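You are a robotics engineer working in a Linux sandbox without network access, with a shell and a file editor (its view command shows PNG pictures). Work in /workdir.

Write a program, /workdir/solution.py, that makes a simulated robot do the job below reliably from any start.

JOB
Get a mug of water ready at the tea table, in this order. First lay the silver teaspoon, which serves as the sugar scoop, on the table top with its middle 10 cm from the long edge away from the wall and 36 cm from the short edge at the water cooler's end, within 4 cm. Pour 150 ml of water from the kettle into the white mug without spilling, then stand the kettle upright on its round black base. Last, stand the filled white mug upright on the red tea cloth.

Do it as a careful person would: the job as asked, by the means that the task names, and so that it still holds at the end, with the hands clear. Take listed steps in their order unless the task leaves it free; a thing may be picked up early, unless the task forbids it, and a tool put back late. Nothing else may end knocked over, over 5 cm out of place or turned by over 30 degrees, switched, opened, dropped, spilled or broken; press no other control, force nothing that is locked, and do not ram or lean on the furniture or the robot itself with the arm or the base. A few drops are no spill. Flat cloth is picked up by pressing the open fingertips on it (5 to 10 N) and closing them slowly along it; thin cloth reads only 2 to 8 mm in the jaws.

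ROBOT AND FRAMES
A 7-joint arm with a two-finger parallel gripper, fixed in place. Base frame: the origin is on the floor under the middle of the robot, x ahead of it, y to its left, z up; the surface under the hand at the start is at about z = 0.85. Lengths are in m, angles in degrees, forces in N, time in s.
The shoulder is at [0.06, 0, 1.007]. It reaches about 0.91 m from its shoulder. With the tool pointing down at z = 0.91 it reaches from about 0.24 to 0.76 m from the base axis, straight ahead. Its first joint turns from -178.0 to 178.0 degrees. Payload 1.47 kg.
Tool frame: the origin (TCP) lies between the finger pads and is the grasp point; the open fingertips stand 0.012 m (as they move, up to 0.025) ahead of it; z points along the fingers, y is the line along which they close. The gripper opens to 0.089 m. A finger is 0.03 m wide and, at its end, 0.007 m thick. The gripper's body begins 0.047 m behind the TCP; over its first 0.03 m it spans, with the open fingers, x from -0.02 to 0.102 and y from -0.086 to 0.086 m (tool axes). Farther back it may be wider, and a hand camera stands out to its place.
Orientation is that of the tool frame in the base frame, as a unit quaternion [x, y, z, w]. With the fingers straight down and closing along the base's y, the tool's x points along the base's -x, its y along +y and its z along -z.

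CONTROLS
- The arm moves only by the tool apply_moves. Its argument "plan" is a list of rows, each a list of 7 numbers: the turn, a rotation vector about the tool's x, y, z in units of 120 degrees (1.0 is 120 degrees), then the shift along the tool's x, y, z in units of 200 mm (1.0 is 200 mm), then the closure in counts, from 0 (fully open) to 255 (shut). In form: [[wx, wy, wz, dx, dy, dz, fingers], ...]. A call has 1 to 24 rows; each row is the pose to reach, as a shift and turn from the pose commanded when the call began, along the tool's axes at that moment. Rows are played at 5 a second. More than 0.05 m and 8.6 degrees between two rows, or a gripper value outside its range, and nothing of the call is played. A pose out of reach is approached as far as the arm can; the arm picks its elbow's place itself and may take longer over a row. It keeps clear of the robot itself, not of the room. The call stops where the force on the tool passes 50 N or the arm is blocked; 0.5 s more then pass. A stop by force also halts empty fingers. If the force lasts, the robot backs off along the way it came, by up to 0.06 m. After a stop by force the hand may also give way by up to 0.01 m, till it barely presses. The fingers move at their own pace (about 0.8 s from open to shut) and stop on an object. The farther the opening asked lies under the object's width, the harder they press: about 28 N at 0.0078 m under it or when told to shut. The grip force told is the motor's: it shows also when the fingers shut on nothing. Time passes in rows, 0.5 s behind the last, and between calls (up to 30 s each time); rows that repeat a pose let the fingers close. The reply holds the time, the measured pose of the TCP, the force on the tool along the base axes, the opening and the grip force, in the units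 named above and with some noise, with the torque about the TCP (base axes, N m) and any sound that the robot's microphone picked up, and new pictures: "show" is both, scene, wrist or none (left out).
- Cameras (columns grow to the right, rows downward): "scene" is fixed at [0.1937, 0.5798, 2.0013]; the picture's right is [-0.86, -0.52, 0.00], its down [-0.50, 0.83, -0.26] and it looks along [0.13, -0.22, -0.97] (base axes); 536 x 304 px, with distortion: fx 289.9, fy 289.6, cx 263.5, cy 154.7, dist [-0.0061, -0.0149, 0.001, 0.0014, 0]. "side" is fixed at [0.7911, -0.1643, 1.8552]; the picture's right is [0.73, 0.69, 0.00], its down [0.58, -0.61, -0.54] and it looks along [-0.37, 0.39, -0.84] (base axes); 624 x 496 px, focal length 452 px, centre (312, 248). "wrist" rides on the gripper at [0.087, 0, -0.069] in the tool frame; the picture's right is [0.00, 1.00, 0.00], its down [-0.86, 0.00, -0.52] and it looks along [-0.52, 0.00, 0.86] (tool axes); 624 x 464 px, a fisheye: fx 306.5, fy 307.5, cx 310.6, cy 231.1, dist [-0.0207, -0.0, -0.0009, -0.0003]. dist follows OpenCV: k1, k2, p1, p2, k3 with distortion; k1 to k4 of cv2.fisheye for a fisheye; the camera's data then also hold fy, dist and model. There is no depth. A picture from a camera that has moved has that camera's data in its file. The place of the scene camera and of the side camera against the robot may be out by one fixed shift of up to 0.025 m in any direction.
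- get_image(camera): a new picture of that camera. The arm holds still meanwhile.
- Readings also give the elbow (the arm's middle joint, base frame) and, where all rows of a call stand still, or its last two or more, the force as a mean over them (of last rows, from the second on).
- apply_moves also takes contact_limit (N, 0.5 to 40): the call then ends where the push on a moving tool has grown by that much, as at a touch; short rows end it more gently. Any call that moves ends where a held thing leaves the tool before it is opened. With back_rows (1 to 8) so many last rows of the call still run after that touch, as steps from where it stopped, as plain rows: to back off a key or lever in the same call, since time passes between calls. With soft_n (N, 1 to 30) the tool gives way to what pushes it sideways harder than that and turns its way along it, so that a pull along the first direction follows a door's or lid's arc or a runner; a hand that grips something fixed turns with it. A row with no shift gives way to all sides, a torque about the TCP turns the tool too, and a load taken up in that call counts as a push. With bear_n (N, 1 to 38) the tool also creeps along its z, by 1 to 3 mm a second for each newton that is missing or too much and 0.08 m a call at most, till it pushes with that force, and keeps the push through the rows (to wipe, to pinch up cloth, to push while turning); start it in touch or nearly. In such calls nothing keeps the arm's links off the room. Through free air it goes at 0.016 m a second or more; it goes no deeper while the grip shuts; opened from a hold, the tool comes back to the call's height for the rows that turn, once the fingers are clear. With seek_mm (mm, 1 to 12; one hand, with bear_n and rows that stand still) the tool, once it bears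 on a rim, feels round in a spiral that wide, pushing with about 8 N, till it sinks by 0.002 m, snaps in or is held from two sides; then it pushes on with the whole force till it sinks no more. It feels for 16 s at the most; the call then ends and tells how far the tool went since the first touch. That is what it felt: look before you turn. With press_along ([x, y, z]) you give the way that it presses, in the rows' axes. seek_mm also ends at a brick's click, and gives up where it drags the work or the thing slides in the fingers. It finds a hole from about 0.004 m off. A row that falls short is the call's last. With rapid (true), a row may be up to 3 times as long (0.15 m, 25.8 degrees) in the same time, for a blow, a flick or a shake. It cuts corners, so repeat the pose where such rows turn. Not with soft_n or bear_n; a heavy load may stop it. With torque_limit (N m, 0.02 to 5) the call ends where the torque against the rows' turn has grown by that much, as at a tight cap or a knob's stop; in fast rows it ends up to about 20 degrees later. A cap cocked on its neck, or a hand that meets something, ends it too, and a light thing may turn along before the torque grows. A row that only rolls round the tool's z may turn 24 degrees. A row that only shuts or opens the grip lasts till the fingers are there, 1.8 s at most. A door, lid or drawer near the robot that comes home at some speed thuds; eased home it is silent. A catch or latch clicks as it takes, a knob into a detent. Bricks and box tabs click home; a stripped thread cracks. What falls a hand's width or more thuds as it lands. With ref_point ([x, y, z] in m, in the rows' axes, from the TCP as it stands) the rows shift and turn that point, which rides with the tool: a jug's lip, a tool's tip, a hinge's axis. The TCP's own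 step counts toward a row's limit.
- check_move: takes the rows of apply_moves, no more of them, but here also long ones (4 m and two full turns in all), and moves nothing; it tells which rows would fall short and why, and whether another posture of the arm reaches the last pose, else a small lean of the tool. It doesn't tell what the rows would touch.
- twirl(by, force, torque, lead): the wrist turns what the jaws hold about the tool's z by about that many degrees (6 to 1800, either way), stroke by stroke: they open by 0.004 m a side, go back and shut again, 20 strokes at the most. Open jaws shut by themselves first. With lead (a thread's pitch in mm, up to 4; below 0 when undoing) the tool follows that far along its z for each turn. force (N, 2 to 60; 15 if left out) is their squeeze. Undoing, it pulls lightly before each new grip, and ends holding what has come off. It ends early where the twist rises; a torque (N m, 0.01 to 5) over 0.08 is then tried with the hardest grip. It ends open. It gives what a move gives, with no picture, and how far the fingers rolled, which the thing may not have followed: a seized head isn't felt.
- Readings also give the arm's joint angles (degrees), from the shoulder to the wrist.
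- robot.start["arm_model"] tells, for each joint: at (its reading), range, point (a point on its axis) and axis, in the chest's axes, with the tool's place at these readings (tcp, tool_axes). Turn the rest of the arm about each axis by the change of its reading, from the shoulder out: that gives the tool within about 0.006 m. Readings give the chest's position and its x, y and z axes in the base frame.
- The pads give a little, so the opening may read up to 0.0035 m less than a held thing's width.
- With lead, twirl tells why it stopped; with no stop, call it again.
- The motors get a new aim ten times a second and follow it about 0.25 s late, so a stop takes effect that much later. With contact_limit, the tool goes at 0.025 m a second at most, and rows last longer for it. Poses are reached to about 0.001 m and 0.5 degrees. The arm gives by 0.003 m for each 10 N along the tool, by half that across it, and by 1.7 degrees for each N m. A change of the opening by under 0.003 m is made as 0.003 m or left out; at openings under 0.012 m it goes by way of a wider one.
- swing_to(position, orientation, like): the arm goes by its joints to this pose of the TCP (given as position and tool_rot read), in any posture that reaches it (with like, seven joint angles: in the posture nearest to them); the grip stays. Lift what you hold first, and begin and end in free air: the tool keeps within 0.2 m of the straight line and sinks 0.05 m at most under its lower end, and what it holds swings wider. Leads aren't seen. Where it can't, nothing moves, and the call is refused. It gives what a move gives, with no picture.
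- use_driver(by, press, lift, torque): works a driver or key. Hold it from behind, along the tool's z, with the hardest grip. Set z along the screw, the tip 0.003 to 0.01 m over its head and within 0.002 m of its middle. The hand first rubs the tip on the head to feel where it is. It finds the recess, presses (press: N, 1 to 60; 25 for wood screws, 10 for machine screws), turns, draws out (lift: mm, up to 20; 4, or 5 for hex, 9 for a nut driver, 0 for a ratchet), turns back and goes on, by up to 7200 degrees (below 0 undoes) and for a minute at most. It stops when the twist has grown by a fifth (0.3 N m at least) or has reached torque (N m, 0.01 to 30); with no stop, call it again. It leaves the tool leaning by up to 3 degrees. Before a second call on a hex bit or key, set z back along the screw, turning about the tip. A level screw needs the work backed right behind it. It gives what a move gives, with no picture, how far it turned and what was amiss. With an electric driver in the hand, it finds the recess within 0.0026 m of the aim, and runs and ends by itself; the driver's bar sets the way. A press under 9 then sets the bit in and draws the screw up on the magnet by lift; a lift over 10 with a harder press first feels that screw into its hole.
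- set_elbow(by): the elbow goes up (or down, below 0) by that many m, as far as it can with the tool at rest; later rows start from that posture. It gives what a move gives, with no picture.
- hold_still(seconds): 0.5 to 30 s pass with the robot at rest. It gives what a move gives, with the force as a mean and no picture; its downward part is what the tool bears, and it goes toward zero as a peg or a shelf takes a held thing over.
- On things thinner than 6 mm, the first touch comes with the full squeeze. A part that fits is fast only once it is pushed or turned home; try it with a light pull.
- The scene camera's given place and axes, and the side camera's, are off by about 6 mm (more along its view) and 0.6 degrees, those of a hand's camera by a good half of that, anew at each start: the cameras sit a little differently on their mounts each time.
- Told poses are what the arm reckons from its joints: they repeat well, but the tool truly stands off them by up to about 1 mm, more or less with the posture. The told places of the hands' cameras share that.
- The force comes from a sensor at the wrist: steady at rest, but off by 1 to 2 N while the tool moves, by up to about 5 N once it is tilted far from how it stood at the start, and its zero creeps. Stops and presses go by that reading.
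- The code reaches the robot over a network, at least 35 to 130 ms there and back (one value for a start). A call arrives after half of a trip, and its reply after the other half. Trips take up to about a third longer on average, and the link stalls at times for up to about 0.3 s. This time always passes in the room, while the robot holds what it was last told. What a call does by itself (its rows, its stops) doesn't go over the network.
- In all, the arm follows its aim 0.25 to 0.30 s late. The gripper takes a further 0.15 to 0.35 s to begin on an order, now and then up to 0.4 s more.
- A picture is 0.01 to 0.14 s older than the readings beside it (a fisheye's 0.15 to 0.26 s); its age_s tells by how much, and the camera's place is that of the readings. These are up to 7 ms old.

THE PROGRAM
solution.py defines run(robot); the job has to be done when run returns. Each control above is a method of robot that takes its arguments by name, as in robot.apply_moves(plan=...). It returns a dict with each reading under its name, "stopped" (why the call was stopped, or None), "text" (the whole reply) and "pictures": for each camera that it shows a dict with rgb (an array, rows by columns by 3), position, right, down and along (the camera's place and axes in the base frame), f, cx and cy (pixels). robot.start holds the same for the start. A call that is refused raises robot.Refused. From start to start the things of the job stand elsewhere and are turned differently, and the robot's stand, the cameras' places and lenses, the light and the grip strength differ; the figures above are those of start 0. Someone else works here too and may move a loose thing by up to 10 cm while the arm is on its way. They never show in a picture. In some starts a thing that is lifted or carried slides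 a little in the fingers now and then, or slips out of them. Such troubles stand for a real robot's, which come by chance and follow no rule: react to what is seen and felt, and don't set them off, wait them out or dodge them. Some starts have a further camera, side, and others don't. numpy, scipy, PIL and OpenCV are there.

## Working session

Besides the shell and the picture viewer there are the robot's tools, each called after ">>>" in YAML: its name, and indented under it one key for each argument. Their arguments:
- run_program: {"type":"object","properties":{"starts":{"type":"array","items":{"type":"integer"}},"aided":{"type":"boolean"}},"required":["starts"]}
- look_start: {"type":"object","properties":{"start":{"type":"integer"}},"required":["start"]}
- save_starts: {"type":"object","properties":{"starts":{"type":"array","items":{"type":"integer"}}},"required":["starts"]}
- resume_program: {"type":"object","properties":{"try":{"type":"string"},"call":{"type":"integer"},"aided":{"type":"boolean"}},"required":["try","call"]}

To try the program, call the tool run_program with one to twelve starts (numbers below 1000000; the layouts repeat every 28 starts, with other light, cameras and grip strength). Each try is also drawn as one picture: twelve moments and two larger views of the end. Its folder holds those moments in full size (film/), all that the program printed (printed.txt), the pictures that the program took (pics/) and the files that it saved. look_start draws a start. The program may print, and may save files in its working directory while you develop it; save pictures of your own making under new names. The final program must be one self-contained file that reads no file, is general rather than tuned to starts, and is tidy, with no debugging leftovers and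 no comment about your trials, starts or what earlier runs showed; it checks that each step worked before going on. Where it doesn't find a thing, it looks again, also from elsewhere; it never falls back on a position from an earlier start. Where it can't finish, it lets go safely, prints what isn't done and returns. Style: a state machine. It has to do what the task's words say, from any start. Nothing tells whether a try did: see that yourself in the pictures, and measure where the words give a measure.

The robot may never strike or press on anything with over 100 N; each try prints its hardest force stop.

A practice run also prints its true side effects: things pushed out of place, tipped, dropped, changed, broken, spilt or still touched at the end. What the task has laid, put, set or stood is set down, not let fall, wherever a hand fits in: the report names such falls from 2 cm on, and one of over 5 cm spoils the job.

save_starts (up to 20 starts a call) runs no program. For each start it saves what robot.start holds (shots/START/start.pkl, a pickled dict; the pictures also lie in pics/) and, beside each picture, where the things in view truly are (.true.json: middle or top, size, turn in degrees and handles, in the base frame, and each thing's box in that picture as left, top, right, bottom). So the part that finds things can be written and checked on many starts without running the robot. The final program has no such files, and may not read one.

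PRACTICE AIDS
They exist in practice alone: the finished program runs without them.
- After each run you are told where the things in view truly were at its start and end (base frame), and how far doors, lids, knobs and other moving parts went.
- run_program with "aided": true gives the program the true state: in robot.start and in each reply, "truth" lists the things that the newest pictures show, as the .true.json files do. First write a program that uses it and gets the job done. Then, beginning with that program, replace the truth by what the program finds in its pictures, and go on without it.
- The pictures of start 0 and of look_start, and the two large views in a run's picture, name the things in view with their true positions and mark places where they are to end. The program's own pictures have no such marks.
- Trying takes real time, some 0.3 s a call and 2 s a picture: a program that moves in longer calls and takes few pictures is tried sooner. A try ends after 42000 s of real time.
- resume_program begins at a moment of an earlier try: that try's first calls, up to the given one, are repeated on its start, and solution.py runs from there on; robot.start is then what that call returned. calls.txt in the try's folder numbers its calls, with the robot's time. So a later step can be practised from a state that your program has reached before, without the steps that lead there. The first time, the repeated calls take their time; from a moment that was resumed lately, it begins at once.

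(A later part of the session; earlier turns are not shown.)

```bash
cd /workdir; cat src/e_job.py
```

```text
# ---------------------------------------------------------------------------------------------
# The job
# ---------------------------------------------------------------------------------------------

class State(Enum):
    SURVEY = auto()
    MAKE_ROOM = auto()
    TAKE_SPOON = auto()
    LAY_SPOON = auto()
    TAKE_KETTLE = auto()
    POUR = auto()
    SEAT_KETTLE = auto()
    TAKE_MUG = auto()
    SET_MUG = auto()
    RECOVER = auto()
    GIVE_UP = auto()
    DONE = auto()


MOST_VISITS = {State.SURVEY: 30, State.RECOVER: 16, State.TAKE_MUG: 10, State.SET_MUG: 10}
NEEDS = {State.TAKE_SPOON: {"spoon"}, State.TAKE_KETTLE: {"kettle", "mug"}, State.TAKE_MUG: {"mug"}}

# Rounds of three views of the table: a shift along it, a turn of the gaze and the gaze's slopes.
SURVEY_ROUNDS = ((0, 0, (80, 74)), (0.08, -25, (72, 78)), (-0.08, 25, (68, 75)))


class Job:
    """One method for each state. Each does its step, checks it and names the next state."""

    def __init__(self, robot):
        self.arm, self.world, self.kin = Arm(robot), World(), Kinematics(robot.start)
        self.eyes = Eyes(self.arm, self.kin, self.world)
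        self.planner = Planner(self.kin, self.world)
        self.visits = Counter()
        self.held = self.grip = self.first_grip = None
        self.pouring = self.way_back = self.spare_spots = None
        self.aloft = self.topped_up = False
        self.poured = self.empty_hand = self.kettle_weight = 0.0

    def run(self):
        state = State.SURVEY
        while state is not State.DONE:
            self.visits[state] += 1
            if self.visits[state] > MOST_VISITS.get(state, 7):
                state = State.GIVE_UP
            try:
                state = getattr(self, state.name.lower())()
            except (Setback, self.arm.robot.Refused) as trouble:
                print(f"{state.name}: {trouble}")
                state = State.RECOVER

    def to_do(self):
        """The parts of the job that are still open, in their order, with their first states."""
        world = self.world
        parts = (("the teaspoon is not laid at its place", State.TAKE_SPOON, world.spoon_laid),
                 ("the water is not poured", State.TAKE_KETTLE, self.filled),
                 ("the kettle is not on its base", State.TAKE_KETTLE, world.kettle_seated),
                 ("the mug is not on the tea cloth", State.TAKE_MUG, world.mug_on_cloth))
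        return [(words, state) for words, state, done in parts if not done]

    @property
    def filled(self):
        return self.poured > WATER_ML - 17

    @property
    def holding(self):
        return self.arm.width > HANDLING[self.held].widths[0]

    @property
    def carried(self):
        return self.arm.pose @ self.grip.inverse()

    # Moves that the states share.

    def ease_off(self):
        """Shifts the hand, empty or with the kettle, out of a place that is too tight to plan from."""
        arm = self.arm
        load = placed(self.grip.inverse(), KETTLE_SHELL) if self.held else NO_LOAD
        pose = self.planner.roomier(arm.pose, arm.posture, arm.width, [self.held], load)
        if pose:
            arm.move([pose], GENTLE)

    def go_to(self, goal):
        """Takes the empty hand to goal. An arm that is twisted or hemmed in swings free first."""
        arm, planner = self.arm, self.planner
        self.ease_off()
        way = planner.way_to(arm.pose, arm.posture, goal, arm.width)
        if way.merit < -0.05:
            untangling = planner.untangling(arm.pose, arm.posture, goal, arm.width).plan
            if untangling:
                path, posture = untangling
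                arm.move(path)
                legs = 1 + int(np.abs(posture - arm.posture)[:6].max() / (70 * DEG))
                for q in np.linspace(arm.posture, posture, legs + 1)[1:]:
                    arm.swing(self.kin.tool_at(q), q)
                way = planner.way_to(arm.pose, arm.posture, goal, arm.width)
        if not way.plan:
            raise Setback("there is no free way")
        arm.move(way.plan)

    def look_round(self, shift, swivel, slopes):
        """Views of the table from above its two ends and its middle."""
        table, views = self.world.table, []
        near_end = np.copysign(0.25, (table.inverse() @ self.arm.pose.p)[0])
        for x in (near_end, 0, -near_end):
            pose = self.planner.view(table @ [x + shift, -0.1, 0], (0.52, 0.48, 0.44), np.radians(slopes),
                                     table.yaw + (90 + swivel) * DEG - 1.2 * x)
            if pose:
                self.go_to(pose)
                self.arm.set_opening(FULL_OPENING)
                views.append(self.eyes.look())
        if not views:
            raise Setback("there is no place to look from")
        return views

    def approach(self, name, grip):
        """Goes to a hand's length from a thing and makes sure that it is still there."""
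        how = HANDLING[name]
        self.arm.set_opening(how.opening)
        self.go_to((getattr(self.world, name) @ grip).backed(how.approach))
        self.arm.raise_elbow()
        if not self.eyes.look_closely(name):
            raise Setback(f"the {name} is not where it was")

    def grasp(self, name, grip):
        """Puts the fingers round the thing ahead and closes them on it."""
        arm, thing, how = self.arm, getattr(self.world, name), HANDLING[name]
        before = (thing @ grip).backed(how.approach)
        arm.move([before], GENTLE)
        if arm.feel(thing @ grip, 4, 0.024) or not self.eyes.between_fingers(name):
            arm.move([before], GENTLE)
            raise Setback(f"the fingers did not get round the {name}")
        if name == "kettle":
            self.empty_hand = arm.weigh(1)
        self.held, self.grip = name, thing.inverse() @ arm.pose
        self.first_grip, self.way_back = self.grip, [arm.pose]
        arm.set_opening(0)
        if not how.widths[0] < arm.width < how.widths[1]:
            raise Setback(f"the fingers missed the {name}")

    def carry(self, path, pace=GENTLE):
        """Moves the held thing along a path of its own poses."""
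        self.arm.move([pose @ self.grip for pose in path], pace)
        if not self.holding:
            raise Setback(f"the {self.held} has left the fingers")

    def watch_kettle(self):
        self.grip = self.eyes.kettle_grip(self.first_grip)

    def lift_kettle(self, grip):
        """Takes the kettle through its loop, raises it upright and weighs it."""
        self.approach("kettle", grip)
        self.grasp("kettle", grip)
        self.grip, self.aloft = sagged(self.grip), True
        self.carry([self.world.kettle.shifted(UP * 0.035)], SLOW)
        self.watch_kettle()
        self.carry([self.world.kettle.at_height(TABLE_Z + LOW_CARRY)])
        self.kettle_weight = self.arm.weigh(1.5) - self.empty_hand
        if self.kettle_weight < 4:
            self.aloft = False
            raise Setback("the kettle did not come up")
        self.watch_kettle()

    def way_for(self, spot):
        """The held thing's way to this spot, if there is one. It is set upright about the grip."""
        start = Pose(R=turn(UP * self.carried.yaw))
        start.p = self.arm.pose.p - start.R @ self.grip.p
        return self.planner.haul(self.held, start, self.grip, self.arm.posture, spot).plan

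    def bring(self, spot):
        """Carries the held thing to this spot and leaves it there."""
        self.aloft = True
        way = self.way_for(spot)
        if not way:
            raise Setback(f"there is no way to put the {self.held} down")
        self.set_down(way)

    def set_down(self, way):
        """Carries the held thing along its way, lowers it till it is borne, and lets go.

        The mug goes low over the table. If it slides down in the fingers, it is left where it lands.
        """
        name, place = self.held, way[-1]
        if name == "mug":
            self.carry(way[:1], SLOW)
            if self.arm.travel([pose @ self.grip for pose in way[1:-1]], GENTLE, contact_limit=3.3):
                place = self.carried.at_height(TABLE_Z)
        else:
            self.carry(way[:-1] + [place.shifted(UP * 0.03)], BRISK if name == "spoon" else GENTLE)
            if name == "kettle":
                self.watch_kettle()
            self.carry([place.shifted(UP * 0.014)], SLOW)
        self.lower(place @ self.grip, 0.012)
        setattr(self.world, name, place)
        self.let_go()

    def lower(self, tool, beyond):
        """Creeps to this tool pose, or so far beyond it, till the held thing is borne."""
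        force = max(0.7 * self.kettle_weight, 2.5) if self.held == "kettle" else 2.5
        if not self.arm.feel(tool.shifted(-beyond * UP), force):
            raise Setback(f"nothing bears the {self.held}")
        if self.held == "kettle" and self.arm.pose.p[2] > tool.p[2] + 0.007:
            raise Setback("the kettle came down on something")

    def let_go(self):
        how = HANDLING[self.held]
        self.arm.set_opening(how.opening)
        self.held, self.spare_spots, self.aloft = None, None, False
        self.arm.move([self.arm.pose.backed(how.approach)], GENTLE)

    def stop_pouring(self):
        if self.pouring:
            self.carry(self.pouring.path(self.carried.tilt, 0))
            self.pouring = None
            self.watch_kettle()

    def put_back(self):
        """Frees the hand. What it holds aloft is stood on the table, at a new spot each time."""
        if self.held and not (self.aloft and self.holding):
            self.pouring = None
            self.let_go()
        if not self.held:
            return
        self.stop_pouring()
        if self.held == "kettle":
            self.ease_off()
        self.spare_spots = self.spare_spots or self.planner.spots_near(
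            self.world.kettle if self.held == "kettle" else self.carried)
        way = next(filter(None, map(self.way_for, self.spare_spots)), None)
        if way:
            self.set_down(way)
        else:
            self.retrace()

    def retrace(self):
        """Takes the held thing back by the way that the hand came, down to where it stood."""
        *way, origin = self.way_back
        self.way_back = [origin]
        if way:
            self.arm.move(way, GENTLE)
        self.lower(origin, 0.008)
        self.let_go()

    def meter_out(self, onset):
        """Tilts the kettle step by step, weighing it in between, till the mug has its water."""
        arm, pouring, tilt = self.arm, self.pouring, self.carried.tilt
        meter, wanted = Meter(tilt, onset, arm.time), WATER_ML - self.poured
        wait = None
        try:
            while wait is None:
                load = arm.weigh(0.5)
                meter.weighed(arm.time - WEIGHING_TIME / 2, load)
                step = meter.next_step(wanted)
                if step and tilt > STEEPEST_POUR:
                    raise Setback("no more water comes")
                if step:
                    rows = int(np.ceil(step / (1.5 * DEG)))
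                    if arm.play([a @ self.grip for a in pouring.path(tilt, tilt + step, rows)[1:]]):
                        raise Setback("the kettle is held up")
                    tilt, ended = tilt + step, arm.time - SETTLING_TIME
                    meter.tilted(ended - rows * ROW_TIME, ended, self.carried.tilt)
                wait = meter.time_to_stop(wanted, arm.time)
            time.sleep(wait)
        finally:
            poured = meter.poured(arm.time + (wait or 0) + STOP_LAG)
            self.poured += poured
            self.kettle_weight -= poured / ML_PER_N
            arm.play([a @ self.grip for a in pouring.path(tilt, tilt - 12 * DEG, 4)[1:]])

    # The states.

    def survey(self):
        """Finds where everything is now, and so checks the steps that are done."""
        world, eyes = self.world, self.eyes
        if world.table is None:
            eyes.find_table([])
        missing = None
        for viewpoints in SURVEY_ROUNDS:
            views = self.look_round(*viewpoints)
            if not world.complete:
                eyes.find_table(views)
            missed = eyes.find_things(views)
            missing = missed if missing is None else missing & missed
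            if not missing:
                break
        open_parts = self.to_do()
        if not open_parts:
            print(f"Done, with about {self.poured:.0f} ml of water in the mug.")
            return State.DONE
        state = open_parts[0][1]
        if not world.complete or missing & NEEDS[state]:
            raise Setback(f"not found: {', '.join(sorted(missing))}")
        return state

    def cramped(self, choice):
        return choice.room < LEAST_ROOM and (not choice.plan or self.visits[State.MAKE_ROOM] < 2)

    def make_room(self):
        """Shifts the kettle, when it is in the spoon's way or its handle is out of reach."""
        shift = self.planner.kettle_shift().plan
        if not shift:
            raise Setback("there is no room to work")
        grip, way = shift
        if grip in LOOP_GRIPS:
            self.lift_kettle(grip)
            self.set_down(way)
        else:
            self.approach("kettle", grip)
            self.grasp("kettle", grip)
            self.carry(way, SLOW)
            self.world.kettle = way[-1]
            self.let_go()
        return State.SURVEY

    def take_spoon(self):
        choice = self.planner.spoon_grip()
        if self.cramped(choice):
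            return State.MAKE_ROOM
        self.approach("spoon", choice.plan)
        self.grasp("spoon", choice.plan)
        return State.LAY_SPOON

    def lay_spoon(self):
        self.bring(self.world.spoon_goal)
        return State.SURVEY

    def take_kettle(self):
        choice = self.planner.kettle_grip(not self.filled)
        if self.cramped(choice):
            return State.MAKE_ROOM
        self.lift_kettle(choice.plan)
        return State.SEAT_KETTLE if self.filled else State.POUR

    def pour(self):
        plan = self.planner.pour(self.world.kettle, self.grip, self.arm.posture).plan
        if not plan:
            raise Setback("there is no room to pour")
        pouring, way = plan
        self.carry(way)
        self.arm.raise_elbow()
        self.way_back[:0] = [pose @ self.grip for pose in reversed(way)]
        self.pouring, onset = pouring, onset_tilt(self.kettle_weight)
        dry = onset - 5 * DEG
        for first, last in ((0, 50 * DEG), (50 * DEG, dry)):
            self.watch_kettle()
            if not self.eyes.seen_from_above("mug", self.carried):
                raise Setback("the mug is not where it was")
            self.carry(pouring.path(first, last))
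        self.watch_kettle()
        self.meter_out(onset)
        self.stop_pouring()
        return State.SEAT_KETTLE if self.filled else State.RECOVER

    def seat_kettle(self):
        if not self.eyes.seen_from_above("base", self.carried):
            raise Setback("the base is not where it was")
        self.arm.raise_elbow()
        self.ease_off()
        self.bring(self.world.seat)
        return State.SURVEY

    def take_mug(self):
        """Takes the mug, unless a look into it shows that it needs topping up."""
        choice = self.planner.mug_grip()
        if not choice.plan:
            raise Setback("there is no room to take the mug")
        self.approach("mug", choice.plan)
        if not self.topped_up:
            self.poured = self.eyes.water_in_mug() or self.poured
        if not self.filled:
            self.topped_up = True
            return State.SURVEY
        self.grasp("mug", choice.plan)
        return State.SET_MUG

    def set_mug(self):
        self.bring(self.world.cloth.p)
        return State.SURVEY

    def recover(self):
        self.put_back()
        return State.SURVEY

    def give_up(self):
        for _ in range(4):
            with contextlib.suppress(Setback, self.arm.robot.Refused):
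                self.put_back()
        for words, _ in self.to_do():
            print(f"Not done: {words}.")
        return State.DONE


def run(robot):
    Job(robot).run()
```

```bash
cd /workdir; cat src/d_eyes.py src/b_c_find.py
```

```text
# ---------------------------------------------------------------------------------------------
# The eyes
# ---------------------------------------------------------------------------------------------

LEAST_SHARE = 0.55
MOUNT_SPREAD = np.array([0.004] * 3 + [0.4 * DEG] * 3)
SCENE_SPREAD = np.array([0.015] * 3 + [0.7 * DEG] * 3)
HELD_SPREAD = np.array([0.0015, 0.002, 0.004, 2 * DEG, 1.2 * DEG, 6 * DEG])
HAND_TOP_ROW = 405
OUTLINES = {"table": table_outline, "kettle": kettle_outline, "base": base_outline,
            "mug": mug_outline, "spoon": spoon_outline}


def finger_bodies(opening):
    """The fingers and their links as convex bodies in the tool's frame."""
    profiles = (((-0.001, -0.001), (0.009, -0.001), (0.014, -0.045), (-0.001, -0.05)),
                ((0, -0.042), (0.02, -0.04), (0.044, -0.062), (0.03, -0.085), (-0.008, -0.085)))
    return [np.array([(x, side * (opening / 2 + y), fingertip(opening) + z)
                      for x in (-0.017, 0.02) for y, z in profile])
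            for profile in profiles for side in (-1, 1)]


def arm_bodies(joints, tool):
    """The arm as convex bodies, from the points of its joints."""
    ball = 0.075 * np.vstack([np.eye(3), -np.eye(3), unit(block(-1, 1, 1, -1, 1))])
    chain = [*joints[[0, 3, 4, 5]], tool @ [0, 0, -0.2], tool @ [0.03, 0, -0.05]]
    return [np.vstack([a + ball, b + ball]) for a, b in zip(chain, chain[1:])]


class Eyes:
    """Keeps the world up to date from the cameras' pictures."""

    def __init__(self, arm, kinematics, world):
        self.arm, self.kin, self.world = arm, kinematics, world
        self.scene_mount, self.doubted = None, {}
        picture = arm.robot.start["pictures"]["wrist"]
        fingers = Guess([View(picture)], fingers_outline, arm.pose, FIXED)
        self.mount = fit_together([fingers], (24, 12, 6, 3, 2), MOUNT_SPREAD)[1]
        self.fingers = fingers._replace(views=[View(picture).remounted(self.mount)])
        self.first_view = self.hand_view(picture)

    def hand_view(self, picture):
        fingers = [self.arm.pose @ body for body in finger_bodies(self.arm.width)]
        view = View(picture).remounted(self.mount).without(*fingers)
        view.usable[HAND_TOP_ROW:] = 0
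        return view

    def look(self):
        return self.hand_view(self.arm.picture("wrist"))

    def find_table(self, views):
        """Finds the table in the hand camera's views or, with none yet, roughly by the scene's."""
        others = views or [View(self.arm.picture("scene"))]
        self.world.table = find_table([self.first_view] + others).pose

    def find_things(self, views):
        """Finds all that stands on the table. Gives the names of the things that it misses."""
        world = self.world
        places = world.table @ grid(*(TABLE_HALF - 0.025), 0.007)
        for view in views:
            pixels = view.project(places)
            view.balance(np.median(read_colours(view.rgb, pixels[view.sees(pixels)]), 0))
        found, others, unmasked = {}, [], views

        def note(sighting, bodies=()):
            nonlocal views
            if sighting.share < LEAST_SHARE:
                return None
            views = [view.without(*(sighting.pose @ body for body in bodies)) for view in views]
            return sighting.pose

        found["cloth"] = note(find_cloth(views, world.table))
        seats = [world.seat] if world.base else []
        kettle = note(find_kettle(views, places[::2], seats), KETTLE_BODIES)
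        if kettle and kettle.p[2] > TABLE_Z + BASE_SEAT / 2:
            base = Sighting(Pose(kettle.at_height(TABLE_Z).p), 1)
            if world.base and apart(world.base, kettle) < 0.04:
                base = Sighting(world.base, 1)
        else:
            kettle, base = kettle and kettle.at_height(TABLE_Z), find_base(views, places[::2])
        found.update(kettle=kettle, base=note(base, BASE_BODIES))
        others.append((note(find_jar(views, places[::2]), JAR_BODIES), False))
        mugs = find_mugs(views, places)
        others += [(note(mug, MUG_BODIES), True) for mug, white in mugs if not white]
        whites = [mug for mug, white in mugs if white and mug.share >= LEAST_SHARE]
        found["mug"] = max(whites, key=lambda mug: mug.share).pose if whites else None
        laid_at = world.spoon if world.spoon and not world.spoon_on_mug else None
        found["spoon"] = found["mug"] and note(
            find_spoon(views, places, world.table, found["mug"], laid_at))
        others = [(pose, is_mug) for pose, is_mug in others if pose]
        world.others = others + [old for old in world.others
                                 if all(apart(old[0], pose) > 0.11 for pose, _ in others)]
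        vars(world).update({name: pose for name, pose in found.items() if pose})
        if self.scene_mount is None and world.complete:
            self.calibrate(unmasked)
        return {name for name, pose in found.items() if not pose}

    def guesses(self, views, spread):
        """All things with outlines, where they are thought to be."""
        world = self.world
        hidden = [view.without(world.kettle @ KETTLE_BODIES[0]) for view in views]
        return [Guess(views if name == "kettle" else hidden, outline, getattr(world, name),
                      spread * [1, 1, 1, 1, 1, name not in ("base", "mug")])
                for name, outline in OUTLINES.items()]

    def calibrate(self, views):
        """Finds how both cameras truly sit, from the things seen from several sides."""
        guesses = self.guesses(views, SLIDE_AND_TURN)
        sightings, correction = fit_together(guesses + [self.fingers], (8, 5, 3, 2, 2), MOUNT_SPREAD)
        self.mount = self.mount @ correction
        vars(self.world).update({name: seen.pose for name, seen in zip(OUTLINES, sightings)})
        guesses = self.guesses([View(self.arm.picture("scene"))], FIXED)[:3]
        self.scene_mount = fit_together(guesses, (14, 8, 4, 2), SCENE_SPREAD)[1]

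    def sight(self, name, view, reaches):
        """A thing's sighting, near where it is thought to be."""
        spread = SLIDE_AND_TURN / 3 * [1, 1, 1, 1, 1, name not in ("base", "mug")]
        return best_fit([view], OUTLINES[name], [getattr(self.world, name)], spread, reaches)

    def bears_out(self, name, sighting, least_share):
        """Whether a thing is still at its place. A place is doubted once: then a survey decides."""
        place = getattr(self.world, name)
        if sighting.share > least_share and apart(sighting.pose, place) < 0.012:
            return True
        doubted, self.doubted[name] = self.doubted.get(name), place
        return doubted is not None and apart(doubted, place) < 0.006

    def look_closely(self, name):
        """Betters a thing's place from a hand's length away. False if it is no longer there."""
        sighting = self.sight(name, self.look(), (14, 7, 3, 2))
        if not self.bears_out(name, sighting, 0.45):
            return False
        if sighting.share > 0.45:
            setattr(self.world, name, sighting.pose)
        return True

    def between_fingers(self, name):
        """Whether the thing is still there, now that the fingers are round it."""
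        return self.bears_out(name, self.sight(name, self.look(), (20, 10, 5, 3)), 0.15)

    def water_in_mug(self):
        """The water in ml, by its bluish edge on the mug's far inner wall. None if it is unclear."""
        view, mug = self.look(), self.world.mug
        x, y, _ = mug.p - view.pose.p
        wall = mug.p + MUG_BORE_R * heading(np.arctan2(y, x) + np.arange(-80, 81, 4) * DEG)
        levels = np.arange(0.012, MUG_H - 0.008, 0.00025)
        red, green, blue = (read(channel, view.project(wall + levels[:, None, None] * UP)) + 4
                            for channel in np.moveaxis(view.rgb, 2, 0))
        blueness = np.log((green + blue) / red).mean(1)
        fall = blueness[:-12] - blueness[12:]
        level = levels[np.argmax(fall) + 6]
        return 1e6 * np.pi * MUG_BORE_R ** 2 * (level - MUG_FLOOR) if fall.max() > 0.024 else None

    def seen_from_above(self, name, kettle):
        """Whether a thing is still there, as far as the scene camera sees past arm and kettle."""
        joints = self.kin.forward(self.arm.posture[None])[2][0]
        view = View(self.arm.picture("scene")).remounted(self.scene_mount).without(
            *arm_bodies(joints, self.arm.pose), *(kettle @ body for body in KETTLE_BODIES))
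        place = getattr(self.world, name)
        outline = place @ OUTLINES[name](place.inverse() @ view.pose.p)[0]
        hidden = view.sees(view.project(outline)).mean() < 0.6
        return hidden or self.bears_out(name, self.sight(name, view, (4, 2)), 0.52)

    def kettle_grip(self, taken):
        """How the kettle hangs in the hand now, given the grip with which it was taken.

        Its weight slants the handle's bar between the fingers, by as much as their opening tells.
        """
        view, tool = self.look(), self.arm.pose
        lever = np.cross(KETTLE_MIDDLE - taken.p, -UP @ tool.R @ taken.R.T)[1]
        slant = np.sign(lever * taken.R[0, 1]) * max(self.arm.width - 2 * HANDLE_R, 0) / PAD_WIDTH
        best = Sighting(None, 0)
        for swings in ((0,), (-24, -16, -8, 0, 8, 16, 24)):
            for roll, yaw in itertools.product(swings, swings):
                R = turn(np.radians([roll, 0, yaw])).T @ taken.R
                R = R @ turn(UP * (BAR @ R[:, 1] - slant))
                seen = fit(Guess([view], kettle_outline, tool @ Pose(taken.p, R).inverse(),
                                 HELD_SPREAD, Pose(taken.p), 60), (16, 8, 4, 2))
                merit = seen.share - 0.003 * np.hypot(roll, yaw)
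                if merit > best.share and abs(seen.pose.R @ BAR @ tool.R[:, 1] - slant) < 5 * DEG:
                    best = Sighting(seen.pose, merit)
            if best.share > LEAST_SHARE:
                break
        if best.share < 0.2:
            raise Setback("the kettle is not seen in the hand")
        return best.pose.inverse() @ tool


# ---------------------------------------------------------------------------------------------
# Finding things: a coarse search by colour, then a fit of the outline at the likeliest places
# ---------------------------------------------------------------------------------------------

SLIDE = np.array([0.015, 0.015, 0, 0, 0, 0])
SLIDE_AND_TURN = SLIDE + [0, 0, 0, 0, 0, 10 * DEG]
ALL_YAWS = np.arange(0, 360, 5) * DEG


def grid(half_x, half_y, step):
    xs, ys = (step * np.arange(-(half // step), half // step + 1) for half in (half_x, half_y))
    return np.array(list(itertools.product(xs, ys, [0])))


def disc(radius, z):
    return np.vstack([ring(radius, z, 12), ring(radius / 2, z, 6), z * UP])


def drum(radius, top_radius, height):
    return np.vstack([ring(radius, 0, 20), ring(top_radius, height, 20)])


def block(x0, x1, half_y, z0, z1):
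    return np.array(list(itertools.product((x0, x1), (-half_y, half_y), (z0, z1))))


MUG_BODIES = [drum(MUG_R + 0.003, MUG_R + 0.003, MUG_H), block(0.03, 0.082, 0.011, 0.02, 0.09)]
KETTLE_BODIES = [drum(KETTLE_R + 0.003, LID_R + 0.005, LID_H + 0.01),
                 block(0.105, 0.137, 0.015, 0.035, 0.185), block(0.05, 0.12, 0.015, 0.165, 0.195)]
BASE_BODIES = [drum(BASE_R + 0.004, BASE_R + 0.004, BASE_H)]
JAR_BODIES = [drum(JAR_R + 0.008, JAR_R + 0.008, JAR_H)]


def peaks(scores, places, count, gap):
    """The indices of the highest scores whose places lie at least gap apart."""
    scores, found = np.ma.filled(scores, -1.0).copy(), []
    for _ in range(count):
        found.append(int(np.argmax(scores)))
        scores[np.linalg.norm(places - places[found[-1]], axis=1) < gap] = -2
    return found


def average(views, cue, points):
    return probe(views, cue, points[None]).mean(0).filled(0)[0]


def likely_places(views, cue, places, points, around, count):
    """The places where the cue is strongest on a thing's points, as against those round it."""
    on, off = (probe(views, cue, places[:, None] + part) for part in (points, around))
    return places[peaks(on.mean(0) - off.mean(0) + 0.5 * on.min(0), places, count, 0.05)]


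def likely_turns(views, cue, place, points, count):
    scores = probe(views, cue, spread_over(place[None], ALL_YAWS, points)).mean(0)
    return [Pose(place, turn(UP * ALL_YAWS[i])) for i in peaks(scores, heading(ALL_YAWS), count, 0.4)]


def find_table(views):
    """The table: a rectangle ahead of the robot that is brighter than what lies round it."""
    edge, _, outward, _ = (column[::2] for column in table_outline(None))
    poses, scores = [], []
    for yaw in np.arange(-120, 31, 3) * DEG:
        places = Pose.upright(0, 0, yaw) @ (grid(0.25, 0.15, 0.025) + [0, 0.58, 0])
        inside, outside = (spread_over(places, [yaw], edge + d * outward) for d in (-0.025, 0.025))
        score = 0
        for view in views:
            a, b = view.project(inside), view.project(outside)
            contrast = np.log((read(view.cues["grey"], a) + 0.1) / (read(view.cues["grey"], b) + 0.1))
            score += np.mean(ramp(contrast, 0.05, 0.25) * view.sees(a) * view.sees(b), 1)
        poses.append(Pose(places[np.argmax(score)], turn(UP * yaw)))
        scores.append(score.max())
    return best_fit(views, table_outline, [poses[np.argmax(scores)]], 2 * SLIDE_AND_TURN,
                    (20, 12, 8, 4, 3))


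def find_kettle(views, places, seats):
    """The kettle, by its dark lid and handle. It stands at one of the places or of the seats."""
    spots = likely_places(views, "dark", places, disc(LID_R - 0.006, LID_H),
                          ring(LID_R + 0.015, LID_H, 12), 3)
    sightings = []
    for spot in [*spots, *seats]:
        poses = likely_turns(views, "dark", spot, handle_line(24)[0], 3)
        sightings.append(best_fit(views, kettle_outline, poses, SLIDE_AND_TURN, (12, 6, 3)))
    rough = max(sightings, key=lambda sighting: sighting.share).pose
    return best_fit(views, kettle_outline, [rough], SLIDE_AND_TURN + [0, 0, 0.01, 0, 0, 0], (6, 3, 2))


def find_base(views, places):
    spots = likely_places(views, "dark", places, disc(BASE_R - 0.006, BASE_SEAT),
                          ring(BASE_R + 0.015, 0, 12), 2)
    return best_fit(views, base_outline, map(Pose, spots), SLIDE, (10, 5, 2))


def find_mugs(views, places):
    """What may be mugs, by their rims: a list of (its sighting, whether it is white)."""
    rim, inside = ring(MUG_R - 0.002, MUG_H, 16), ring(MUG_R - 0.016, MUG_H, 8)
    wall = np.vstack([ring(MUG_R - 0.006, z, 10) for z in (0.01, 0.04)])
    handle = np.array([(0.055, 0, 0.082), (0.066, 0, 0.075), (0.072, 0, 0.06), (0.066, 0, 0.04)])
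    mugs = []
    for spot in likely_places(views, "thin", places, rim, inside, 6):
        pose, share = best_fit(views, mug_outline, [Pose(spot)], SLIDE, (6, 3, 2))
        white = average(views, "vivid", pose @ wall) < 0.25
        (pose,) = likely_turns(views, "white" if white else "vivid", pose.p, handle, 1)
        mugs.append((Sighting(pose, share), white))
    return mugs


def find_jar(views, places):
    """The sugar jar, by its wooden lid."""
    lid = disc(JAR_R - 0.008, JAR_H)
    (spot,) = likely_places(views, "tan", places, lid, ring(JAR_R + 0.008, JAR_H, 16), 1)
    return Sighting(Pose(spot), average(views, "tan", spot + lid))


def find_cloth(views, table):
    """The middle of the red patch on the table, and how much of a cloth it makes."""
    cells = grid(*TABLE_HALF, 0.005)
    red = probe(views, "red", (table @ cells)[:, None]).max(0).filled(0) > 0.5
    if red.sum() < 3:
        return Sighting(table, 0.0)
    (x, y), _, _ = cv2.minAreaRect(np.float32(cells[red, :2]))
    return Sighting(table @ Pose([x, y, 0]), red.sum() * 0.005 ** 2 / CLOTH_AREA)


def fit_spoon(views, places, pivot):
    """The spoon, by its glints. The point pivot of its own frame is at one of the places."""
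    stem = np.linspace([-0.066, 0, 0.006], [0.02, 0, 0.01], 10)
    bowl = SPOON_BOWL + ring(1, 0.012, 8) * [0.015, 0.009, 1]
    turns = np.repeat(turn(np.outer(np.arange(0, 360, 4) * DEG, UP)), len(places), 0)
    middles = np.tile(places, (len(turns) // len(places), 1)) - turns @ pivot
    scores = sum(probe(views, "thin", middles[:, None] + part @ turns.transpose(0, 2, 1)).mean(0)
                 for part in (stem, bowl))
    likeliest = peaks(scores, np.hstack([middles, 0.05 * turns[:, 0]]), 4, 0.008)
    pose, share = best_fit(views, spoon_outline, [Pose(middles[i], turns[i]) for i in likeliest],
                           SLIDE_AND_TURN / 2, (4, 3, 2), least_points=70)
    glint = min(average(views, "thin", pose @ part) for part in (stem, bowl))
    return Sighting(pose, share * ramp(glint, 0.1, 0.3))


def find_spoon(views, places, table, mug, laid_at):
    """The spoon, across the mug's rim or on the table. Most likely it is where it was laid."""
    sightings = [fit_spoon(views, mug @ grid(0.02, 0.02, 0.004) + (MUG_H - SPOON_SAG) * UP, 0 * UP)]
    top = table @ grid(*(TABLE_HALF - 0.014), 0.021)
    views = [view.within(top).without(*(mug @ body for body in MUG_BODIES)) for view in views]
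    if laid_at:
        sightings.append(fit_spoon(views, laid_at.p + grid(0.016, 0.016, 0.004), 0 * UP))
        if sightings[-1].share > 0.7:
            return sightings[-1]
    for spot in likely_places(views, "thin", places, disc(0.012, 0.012), ring(0.035, 0, 12), 3):
        sightings.append(fit_spoon(views, spot + grid(0.012, 0.012, 0.004), SPOON_BOWL))
    return max(sightings, key=lambda sighting: sighting.share)
```

```bash
cd /workdir; cat src/b_a_views.py src/b_b_shapes.py; cat build.sh; ls dev; cat dev/diag.py
```

```text
# ---------------------------------------------------------------------------------------------
# Pictures, and the two ways of reading them: probing for colours and fitting outlines
# ---------------------------------------------------------------------------------------------

def ramp(value, low, high):
    return np.clip((value - low) / (high - low), 0, 1)


def blur(image, sigma):
    return cv2.GaussianBlur(image, (0, 0), sigma)


def read(image, pixels):
    """The image's values at these pixels, interpolated."""
    return map_coordinates(image, [pixels[..., 1], pixels[..., 0]], order=1, mode="nearest")


def read_colours(rgb, pixels):
    return np.column_stack([read(rgb[..., channel], pixels) for channel in range(3)])


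class View:
    """A picture with its camera."""

    def __init__(self, picture):
        u, _, v = np.linalg.svd(np.column_stack([picture[k] for k in ("right", "down", "along")]))
        self.pose = Pose(picture["position"], u @ v)
        self.focal = np.array([picture["f"], picture.get("fy", picture["f"])])
        self.centre = np.array([picture["cx"], picture["cy"]])
        self.fisheye = picture.get("model") == "fisheye"
        self.dist = picture.get("dist", np.zeros(5))
        self.rgb = blur(np.asarray(picture["rgb"], np.float32), 0.6)
        self.usable = np.zeros(self.rgb.shape[:2], np.uint8)
        self.usable[3:-3, 3:-3] = 1
        if self.fisheye:
            rows, columns = np.indices(self.usable.shape)
            self.usable[np.hypot(columns - self.centre[0], rows - self.centre[1]) > 312] = 0
        self.balance(np.percentile(self.rgb.mean(2), 80))

    def balance(self, table_colour):
        """Works out the cues, from colours scaled so that the table top reads as 1."""
        tone = self.rgb / np.float32(table_colour)
        red, green, blue = np.moveaxis(tone, 2, 0)
        grey, top = tone.mean(2), tone.max(2) + 0.1
        brush = cv2.getStructuringElement(cv2.MORPH_ELLIPSE, (9, 9))
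        streaks = sum(cv2.morphologyEx(grey, kind, brush)
                      for kind in (cv2.MORPH_TOPHAT, cv2.MORPH_BLACKHAT))
        self.cues = {
            "grey": grey,
            "dark": ramp(top, 0.65, 0.45),
            "red": ramp((red - np.maximum(green, blue)) / top, 0.36, 0.5),
            "tan": ramp(np.minimum(green - blue, red - green) / top, 0.08, 0.16) * ramp(top, 0.85, 1.05),
            "vivid": ramp((np.maximum(green, blue) - red) / top, 0.25, 0.42),
            "white": ramp((blue - green) / top, 0.01, 0.05) * ramp(grey, 0.25, 0.45),
            "thin": ramp(blur(streaks, 1.2), 0.04, 0.22)}

    def remounted(self, correction):
        view = copy.copy(self)
        view.pose = self.pose @ correction
        return view

    def project(self, points):
        x, y, z = np.moveaxis((points - self.pose.p) @ self.pose.R, -1, 0)
        k = self.dist
        if self.fisheye:
            r = np.hypot(x, y) + 1e-9
            angle = np.arctan2(r, z)
            scale = angle * np.polyval([k[3], k[2], k[1], k[0], 1], np.minimum(angle, 1.4) ** 2) / r
            flat = [x * scale, y * scale]
        else:
            x, y = x / np.maximum(z, 1e-3), y / np.maximum(z, 1e-3)
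            r2 = np.minimum(x * x + y * y, 2)
            scale = np.polyval([k[4], k[1], k[0], 1], r2)
            flat = [x * scale + 2 * k[2] * x * y + k[3] * (r2 + 2 * x * x),
                    y * scale + 2 * k[3] * x * y + k[2] * (r2 + 2 * y * y)]
        return np.stack(flat, -1) * self.focal + self.centre

    def sees(self, pixels):
        limits = np.array(self.usable.shape[::-1]) - 1
        column, row = np.moveaxis(np.clip(pixels + 0.5, 0, limits).astype(int), -1, 0)
        return self.usable[row, column] > 0

    def without(self, *bodies):
        """This view, less what these convex bodies cover. Each is given as points."""
        view = copy.copy(self)
        view.usable = self.usable.copy()
        for points in bodies:
            hull = cv2.convexHull(np.clip(self.project(points), -5000, 5000).astype(np.int32))
            cv2.fillConvexPoly(view.usable, hull, 0)
        return view

    def within(self, body):
        view = copy.copy(self)
        view.usable = self.usable - self.without(body).usable
        return view

    def edges(self, pose, outline, reach):
        """Looks for the picture's edges within reach pixels of a thing's outline.

        Gives the outline's points in view, the normals there, the edges' places along these
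        normals and how clear each edge is.
        """
        points, tangents, outward, signs = outline(pose.inverse() @ self.pose.p)
        pixels, ahead, out = (self.project(pose @ (points + 1e-4 * d))
                              for d in (0, tangents, outward))
        normals = unit((ahead - pixels) @ [[0, 1], [-1, 0]])
        normals *= np.sign(np.sum(normals * (out - pixels), 1))[:, None]
        seen = self.sees(pixels + 2 * normals) & self.sees(pixels - 2 * normals)
        points, pixels, normals, signs = points[seen], pixels[seen], normals[seen], signs[seen]
        offsets = np.arange(-reach - 1.5, reach + 1.6, 0.5)
        profiles = read(self.cues["grey"], pixels[:, None] + offsets[:, None] * normals[:, None])
        rise = (profiles[:, 4:] - profiles[:, :-4]) / (profiles[:, 4:] + profiles[:, :-4] + 0.4)
        rise, offsets = np.where(signs[:, None], signs[:, None] * rise, np.abs(rise)), offsets[2:-2]
        peaks = (rise[:, 1:-1] >= rise[:, :-2]) & (rise[:, 1:-1] > rise[:, 2:])
        appeal = peaks * np.sqrt(np.maximum(rise[:, 1:-1], 0)) / (1 + (offsets[1:-1] / reach) ** 2)
        best, each = appeal.argmax(1) + 1, np.arange(len(points))
        before, peak, after = (rise[each, best + i] for i in (-1, 0, 1))
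        fine = np.clip(0.25 * (after - before) / np.maximum(2 * peak - before - after, 1e-6), -1, 1)
        clarity = ramp(peak, 0.008, 0.04) * peaks.any(1)
        return points, normals, np.sum(pixels * normals, 1) + offsets[best] + fine, clarity


Guess = namedtuple("Guess", "views outline pose spread pivot least_points", defaults=(None, 20))
Sighting = namedtuple("Sighting", "pose share")
FIXED = np.zeros(6)


def nudge(x):
    return Pose(x[:3], turn(x[3:]))


def fit_together(guesses, reaches, camera_spread=FIXED):
    """Moves things, and the camera on its mount, till their outlines lie on the pictures' edges.

    A spread tells how far something may be off: three shifts and three turns, about its pivot
    or else its origin. Gives for each thing its pose and the share of its outline that is borne
    out, and then the camera's correction.
    """
    spreads = np.array([guess.spread for guess in guesses] + [camera_spread], float)
    free = spreads > 0

    def poses(x):
        steps = np.zeros_like(spreads)
        steps[free] = x * spreads[free]
        pivots = [guess.pivot or Pose() for guess in guesses]
        return [guess.pose @ pivot @ nudge(step) @ pivot.inverse()
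                for guess, pivot, step in zip(guesses, pivots, steps)], nudge(steps[-1])

    def misses(x):
        things, camera = poses(x)
        return np.concatenate([
            np.sum(view.remounted(camera).project(things[i] @ points) * normals, 1) - places
            for i, view, (points, normals, places, _) in found])

    x = np.zeros(free.sum())
    for reach in reaches:
        things, camera = poses(x)
        found = [(i, view, view.remounted(camera).edges(things[i], guess.outline, reach))
                 for i, guess in enumerate(guesses) for view in guess.views]
        clarity = np.concatenate([edges[3] for _, _, edges in found])
        for _ in range(3):
            miss = misses(x)
            slopes = np.array([(misses(x + 0.01 * step) - miss) / 0.01 for step in np.eye(len(x))])
            weighted = slopes * clarity / (1 + (3 * miss / reach) ** 2) ** 2
            x = x - np.linalg.solve(weighted @ slopes.T + 4 * np.eye(len(x)), weighted @ miss + 4 * x)
    owner = np.concatenate([np.full(len(edges[3]), i) for i, _, edges in found])
    borne_out = (np.abs(misses(x)) < 1.5) & (clarity > 0.2)
    things, camera = poses(x)
    return [Sighting(pose, borne_out[owner == i].sum() / max((owner == i).sum(), guess.least_points))
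            for i, (guess, pose) in enumerate(zip(guesses, things))], camera


def fit(guess, reaches):
    return fit_together([guess], reaches)[0][0]


def best_fit(views, outline, poses, spread, reaches, **options):
    """The sighting that is borne out best, of those that begin at these poses."""
    sightings = [fit(Guess(views, outline, pose, spread, **options), reaches) for pose in poses]
    return max(sightings, key=lambda sighting: sighting.share)


def probe(views, cue, points, least=0.4):
    """The cue's mean over each set of points (sets, points, 3), for each view that shows it."""
    means = []
    for view in views:
        pixels = view.project(points)
        seen = view.sees(pixels)
        mean = np.sum(read(view.cues[cue], pixels) * seen, -1) / np.maximum(seen.sum(-1), 1)
        means.append(np.ma.masked_where(seen.mean(-1) < least, mean))
    return np.ma.array(means)


def spread_over(places, yaws, points):
    """The points of a thing for each of its places and yaws."""
    return places[:, None] + points @ turn(np.outer(yaws, UP)).transpose(0, 2, 1)


# ---------------------------------------------------------------------------------------------
# Outlines. Each gives, for an eye in the thing's frame, the points that the eye sees on it, the
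# outline's way there, the way outward, and whether outside is brighter (1), darker (-1) or either.
# ---------------------------------------------------------------------------------------------

def joined(*parts):
    return tuple(np.concatenate(column) for column in zip(*parts))


def kept(part, keep):
    return tuple(column[keep] for column in part)


def line(start, end, outward, sign, count):
    return (np.linspace(start, end, count), np.tile(unit(np.subtract(end, start)), (count, 1)),
            np.tile(outward, (count, 1)), np.full(count, sign))


def circle(radius, z, sign, count):
    outward = ring(1, 0, count)
    return radius * outward + z * UP, np.cross(UP, outward), outward, np.full(count, sign)


def fingers_outline(eye):
    lines = (((-0.014, 0.0444, -0.022), (-0.014, 0.0444, 0.006), (-1, -1, 0), 12),
             ((-0.010, 0.0444, 0.0096), (0.010, 0.0444, 0.0096), (0, -1, 1), 12),
             ((0.016, 0.0475, 0.0088), (0.016, 0.0505, 0.0088), (1, 0, 1), 6),
             ((0.016, 0.0512, 0.007), (0.016, 0.0512, -0.003), (0, 1, 0), 8),
             ((0.009, 0.0675, -0.0394), (0.009, 0.0745, -0.0467), (0, 1, 1), 8))
    return joined(*(line(*(np.array(a[:3]) * [1, side, 1]), 1, a[3])
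                    for a in lines for side in (-1, 1)))


def table_outline(eye):
    corners = np.array([[-1, -1, 0], [1, -1, 0], [1, 1, 0], [-1, 1, 0]]) * [*TABLE_HALF, 0]
    sides = zip(corners, np.roll(corners, -1, 0), (40, 24, 20, 24))
    return joined(*(line(a + 0.03 * (b - a), b - 0.03 * (b - a), unit(a + b), -1, count)
                    for a, b, count in sides))


def base_outline(eye):
    rim, foot = circle(BASE_R, BASE_H, 1, 48), circle(BASE_R - 0.002, 0.001, 1, 48)
    return joined(kept(rim, np.sum(rim[2] * (eye - rim[0]), 1) < 0),
                  kept(foot, np.sum(foot[2] * (eye - foot[0]), 1) > 0))


def mug_outline(eye):
    return joined(circle(MUG_INNER_R, MUG_H, 1, 32), circle(MUG_R, MUG_H, -1, 32))


def spoon_outline(eye):
    rim, _, outward, signs = circle(1, 0, 0, 32)
    bowl = (rim * [0.0215, 0.014, 0] + SPOON_BOWL + 0.013 * UP,
            unit(np.cross(UP, outward) * [0.0215, 0.014, 0]), outward, signs)
    return joined(bowl, *(line((-0.064, side * 0.0045, 0.006), (0.02, side * 0.002, 0.01),
                               (0, side, 0), 0, 10) for side in (-1, 1)))


def handle_line(count):
    """Points along the middle of the kettle's handle, and its way there."""
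    lengths = np.r_[0, np.cumsum(np.linalg.norm(np.diff(HANDLE_KNOTS, axis=0), axis=1))]
    curve, at = PchipInterpolator(lengths, HANDLE_KNOTS), np.linspace(0, lengths[-1], count)
    return curve(at), unit(curve(at, 1))


def kettle_outline(eye):
    middle, way = handle_line(36)
    across, signs = unit(np.cross(way, middle - eye)), np.ones(len(middle))
    handle = [(middle + side * HANDLE_R * across, way, side * across, signs) for side in (-1, 1)]
    _, way, outward, signs = (column[..., ::-1] for column in circle(1, 0, 1, 24))
    collar = (COLLAR_AT + COLLAR_R * outward, way, np.tile([-1, 0, 0], (24, 1)), signs)
    lid = circle(LID_R, LID_H, 1, 60)
    parts = joined(*handle, kept(collar, outward @ unit(eye - COLLAR_AT) > 0.4),
                   kept(lid, np.abs(lid[2][:, 0]) < 0.9), circle(KETTLE_R, 0.005, 1, 32))
    sight = parts[0][:, None] + np.linspace(0.015, 0.2, 16)[:, None] * unit(eye - parts[0])[:, None]
    radius = np.interp(sight[..., 2], [0, LID_H, LID_H + 0.008, LID_H + 0.014],
                       [KETTLE_R - 0.003, LID_R - 0.002, 0.05, 0], right=0)
    return kept(parts, np.all(np.hypot(sight[..., 0], sight[..., 1]) >= radius, 1))
#!/bin/bash
# build.sh final | dev [extra files]
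cd /workdir/src
mode=$1; shift
case $mode in
 final) cat a_head.py w_world.py b_*.py c_plan.py d_arm.py d_eyes.py e_job.py > ../solution.py;;
 dev) cat a_head.py w_world.py b_*.py c_plan.py d_arm.py d_eyes.py e_job.py ../dev/spy.py "${@/#/../dev/}" > ../solution.py;;
 truth) cat a_head.py w_world.py c_plan.py d_arm.py e_job.py ../dev/truth_eyes.py ../dev/spy.py "${@/#/../dev/}" > ../solution.py;;
esac
python3 -m py_compile ../solution.py && wc -l ../solution.py
calib.py
cam.py
common.py
diag.py
dry.py
ds.py
e1.py
e2.py
e3.py
e4.py
e5.py
f1.py
f2.py
f3.py
f4.py
f5.py
f6.py
fk.py
fm.py
fm2.py
fm3.py
g1.py
g2.py
h1.py
h2.py
h3.py
h4.py
h5.py
h6.py
h7.py
h8.py
ih.py
jl.py
k1.py
k2.py
k3.py
k4.py
k5.py
k6.py
k7.py
km.out
km.py
km_k.out
l1.py
l2.py
lib0.py
list.py
m1.py
m2.py
m3.py
m4.py
m5.py
m_scene.png
m_side.png
m_wrist.png
mont.py
mounts.pkl
mounts.py
mounts2.pkl
n1.py
o0.txt
o1.txt
o2.txt
r1.py
r2.py
r3.py
r4.py
r5.py
r6.py
r7.py
r8.py
room.py
s1.py
s2.py
s3.py
s4.py
s5.py
s6.py
s7.py
sheet.png
sheet.py
spy.py
t2.py
t3.py
t4.py
t5.py
tdbg.py
tp.py
tp_old.py
truth_eyes.py
ts.py
ts2.py
v1.py
vary.py
vs.py
weighmug.py
x0.npy

WALL_LIMIT=16000
def _true(n):
    T=JOB.arm.robot.T
    def mk(o,off,z=None):
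        y=o.get('yaw',0)*DEG; c=np.array(o['centre'])-off*heading(y); return Pose.upright(c[0],c[1],y,o['foot_top_z'][0] if z is None else z)
    try:
        if n=='kettle': return _kpose(T) if (JOB.aloft and JOB.held=='kettle') else mk(T['kettle'],0.0276)
        return {'mug':lambda:mk(T['mug'],0.019),'base':lambda:mk(T['kettle base'],0),'cloth':lambda:mk(T['tea cloth'],0),'spoon':lambda:mk(T['teaspoon'],0)}[n]()
    except KeyError: return None
def _err(p,n):
    t=_true(n)
    return '?' if t is None or p is None else '%.0f,%.0f/%.0f'%(*((p.p-t.p)[:2]*1000),wrap(p.yaw-t.yaw)/DEG*(n in('kettle','spoon','mug')))
def _tagged(cls,name,tag,after=None):
    f=getattr(cls,name)
    def g(self,*a,**k):
        rb=JOB.arm.robot if JOB else None
        if rb is None: return f(self,*a,**k)
        old=rb.tag; rb.tag=old+':'+tag+(' '+a[0] if a and isinstance(a[0],str) else '')
        try: r=f(self,*a,**k)
        finally: rb.tag=old
        if after: after(self,r,*a)
        return r
    setattr(cls,name,g)
_tagged(Job,'look_round','survey')
_tagged(Eyes,'find_things','survey',lambda s,r,v:print('   found',*['%s %s'%(n,_err(getattr(s.world,n),n)) for n in('spoon','mug','kettle','base','cloth')],'others',len(s.world.others),'MISSING %s'%r if r else ''))
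_tagged(Eyes,'look_closely','close'); _tagged(Eyes,'between_fingers','between'); _tagged(Eyes,'seen_from_above','above')
_tagged(Eyes,'sight','',lambda s,r,n,v,re:print('   sight',s.arm.robot.tag.split(':')[1],'q%.2f'%r.share,'shift %.0f'%(1000*apart(r.pose,getattr(s.world,n))),'err',_err(r.pose,n)))
def _held(s,g,taken):
    t=_true('kettle'); d='' if t is None else t.inverse()@s.arm.pose@g.inverse()
    print('   in hand',np.round(turn_of(taken.R@g.R.T)/DEG),'' if t is None else 'err lip %s foot %s'%(np.round((d@LIP-LIP)*1000),np.round(d.p*1000)))
_tagged(Eyes,'kettle_grip','held',_held)
_tagged(Arm,'swing','swing',lambda s,r,p,q:print('   swing off',np.round((s.posture-q)/DEG)))
def _feel(s,r,goal,force,*a):
    if JOB.held: print('   touch',JOB.held,r,'z %.1f'%(1000*(JOB.carried.p[2]-(goal@JOB.grip.inverse()).p[2]-.012)))
_tagged(Arm,'feel','feel',_feel)
def _go(s,r,*a):
    T=s.arm.robot.T
    if 'kettle base' in T and 'kettle' in T and 'seat' in s.arm.robot.tag: print('   seated',np.round((_true('kettle').p-_true('base').p)*1000),'tilt',T['kettle'].get('tilt'))
_tagged(Job,'let_go','go',_go)
_tagged(Job,'meter_out','meter',lambda s,r,o:print('   poured %.0f onset %.1f'%(s.poured,o/DEG)))
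_tagged(Job,'lift_kettle','lift',lambda s,r,g:print('   weight %.2f slope %.0f'%(s.kettle_weight,-np.arcsin(g.R[2,2])/DEG)))
METER=[]
def _mw(s,r,t,load):
    k=_true('kettle'); METER.append((t,s.tilt,load,k.tilt if k else 0))
    print('   m t%.2f tilt %.2f true %.1f load %.3f gone %.0f pend %.0f'%(t,s.tilt/DEG,k.tilt/DEG if k else 0,load,s.poured(t),s.pending.mean()))
_tagged(Meter,'weighed','m',_mw)
_tagged(Eyes,'water_in_mug','gauge',lambda s,r:print('   gauge',r and round(r),'meter %.0f'%JOB.poured))
_tagged(Job,'retrace','retrace',lambda s,r:print('   retraced'))
_tagged(Arm,'raise_elbow','elbow')
_tagged(Planner,'pour','plan',lambda s,r,k,g,q,*w:None if w or not r.plan else print('   pour plan room %.3f yaw %.0f h %.2f'%(r.room,wrap(r.plan[0].yaw-s.world.table.yaw)/DEG,r.plan[0].carry)))
```

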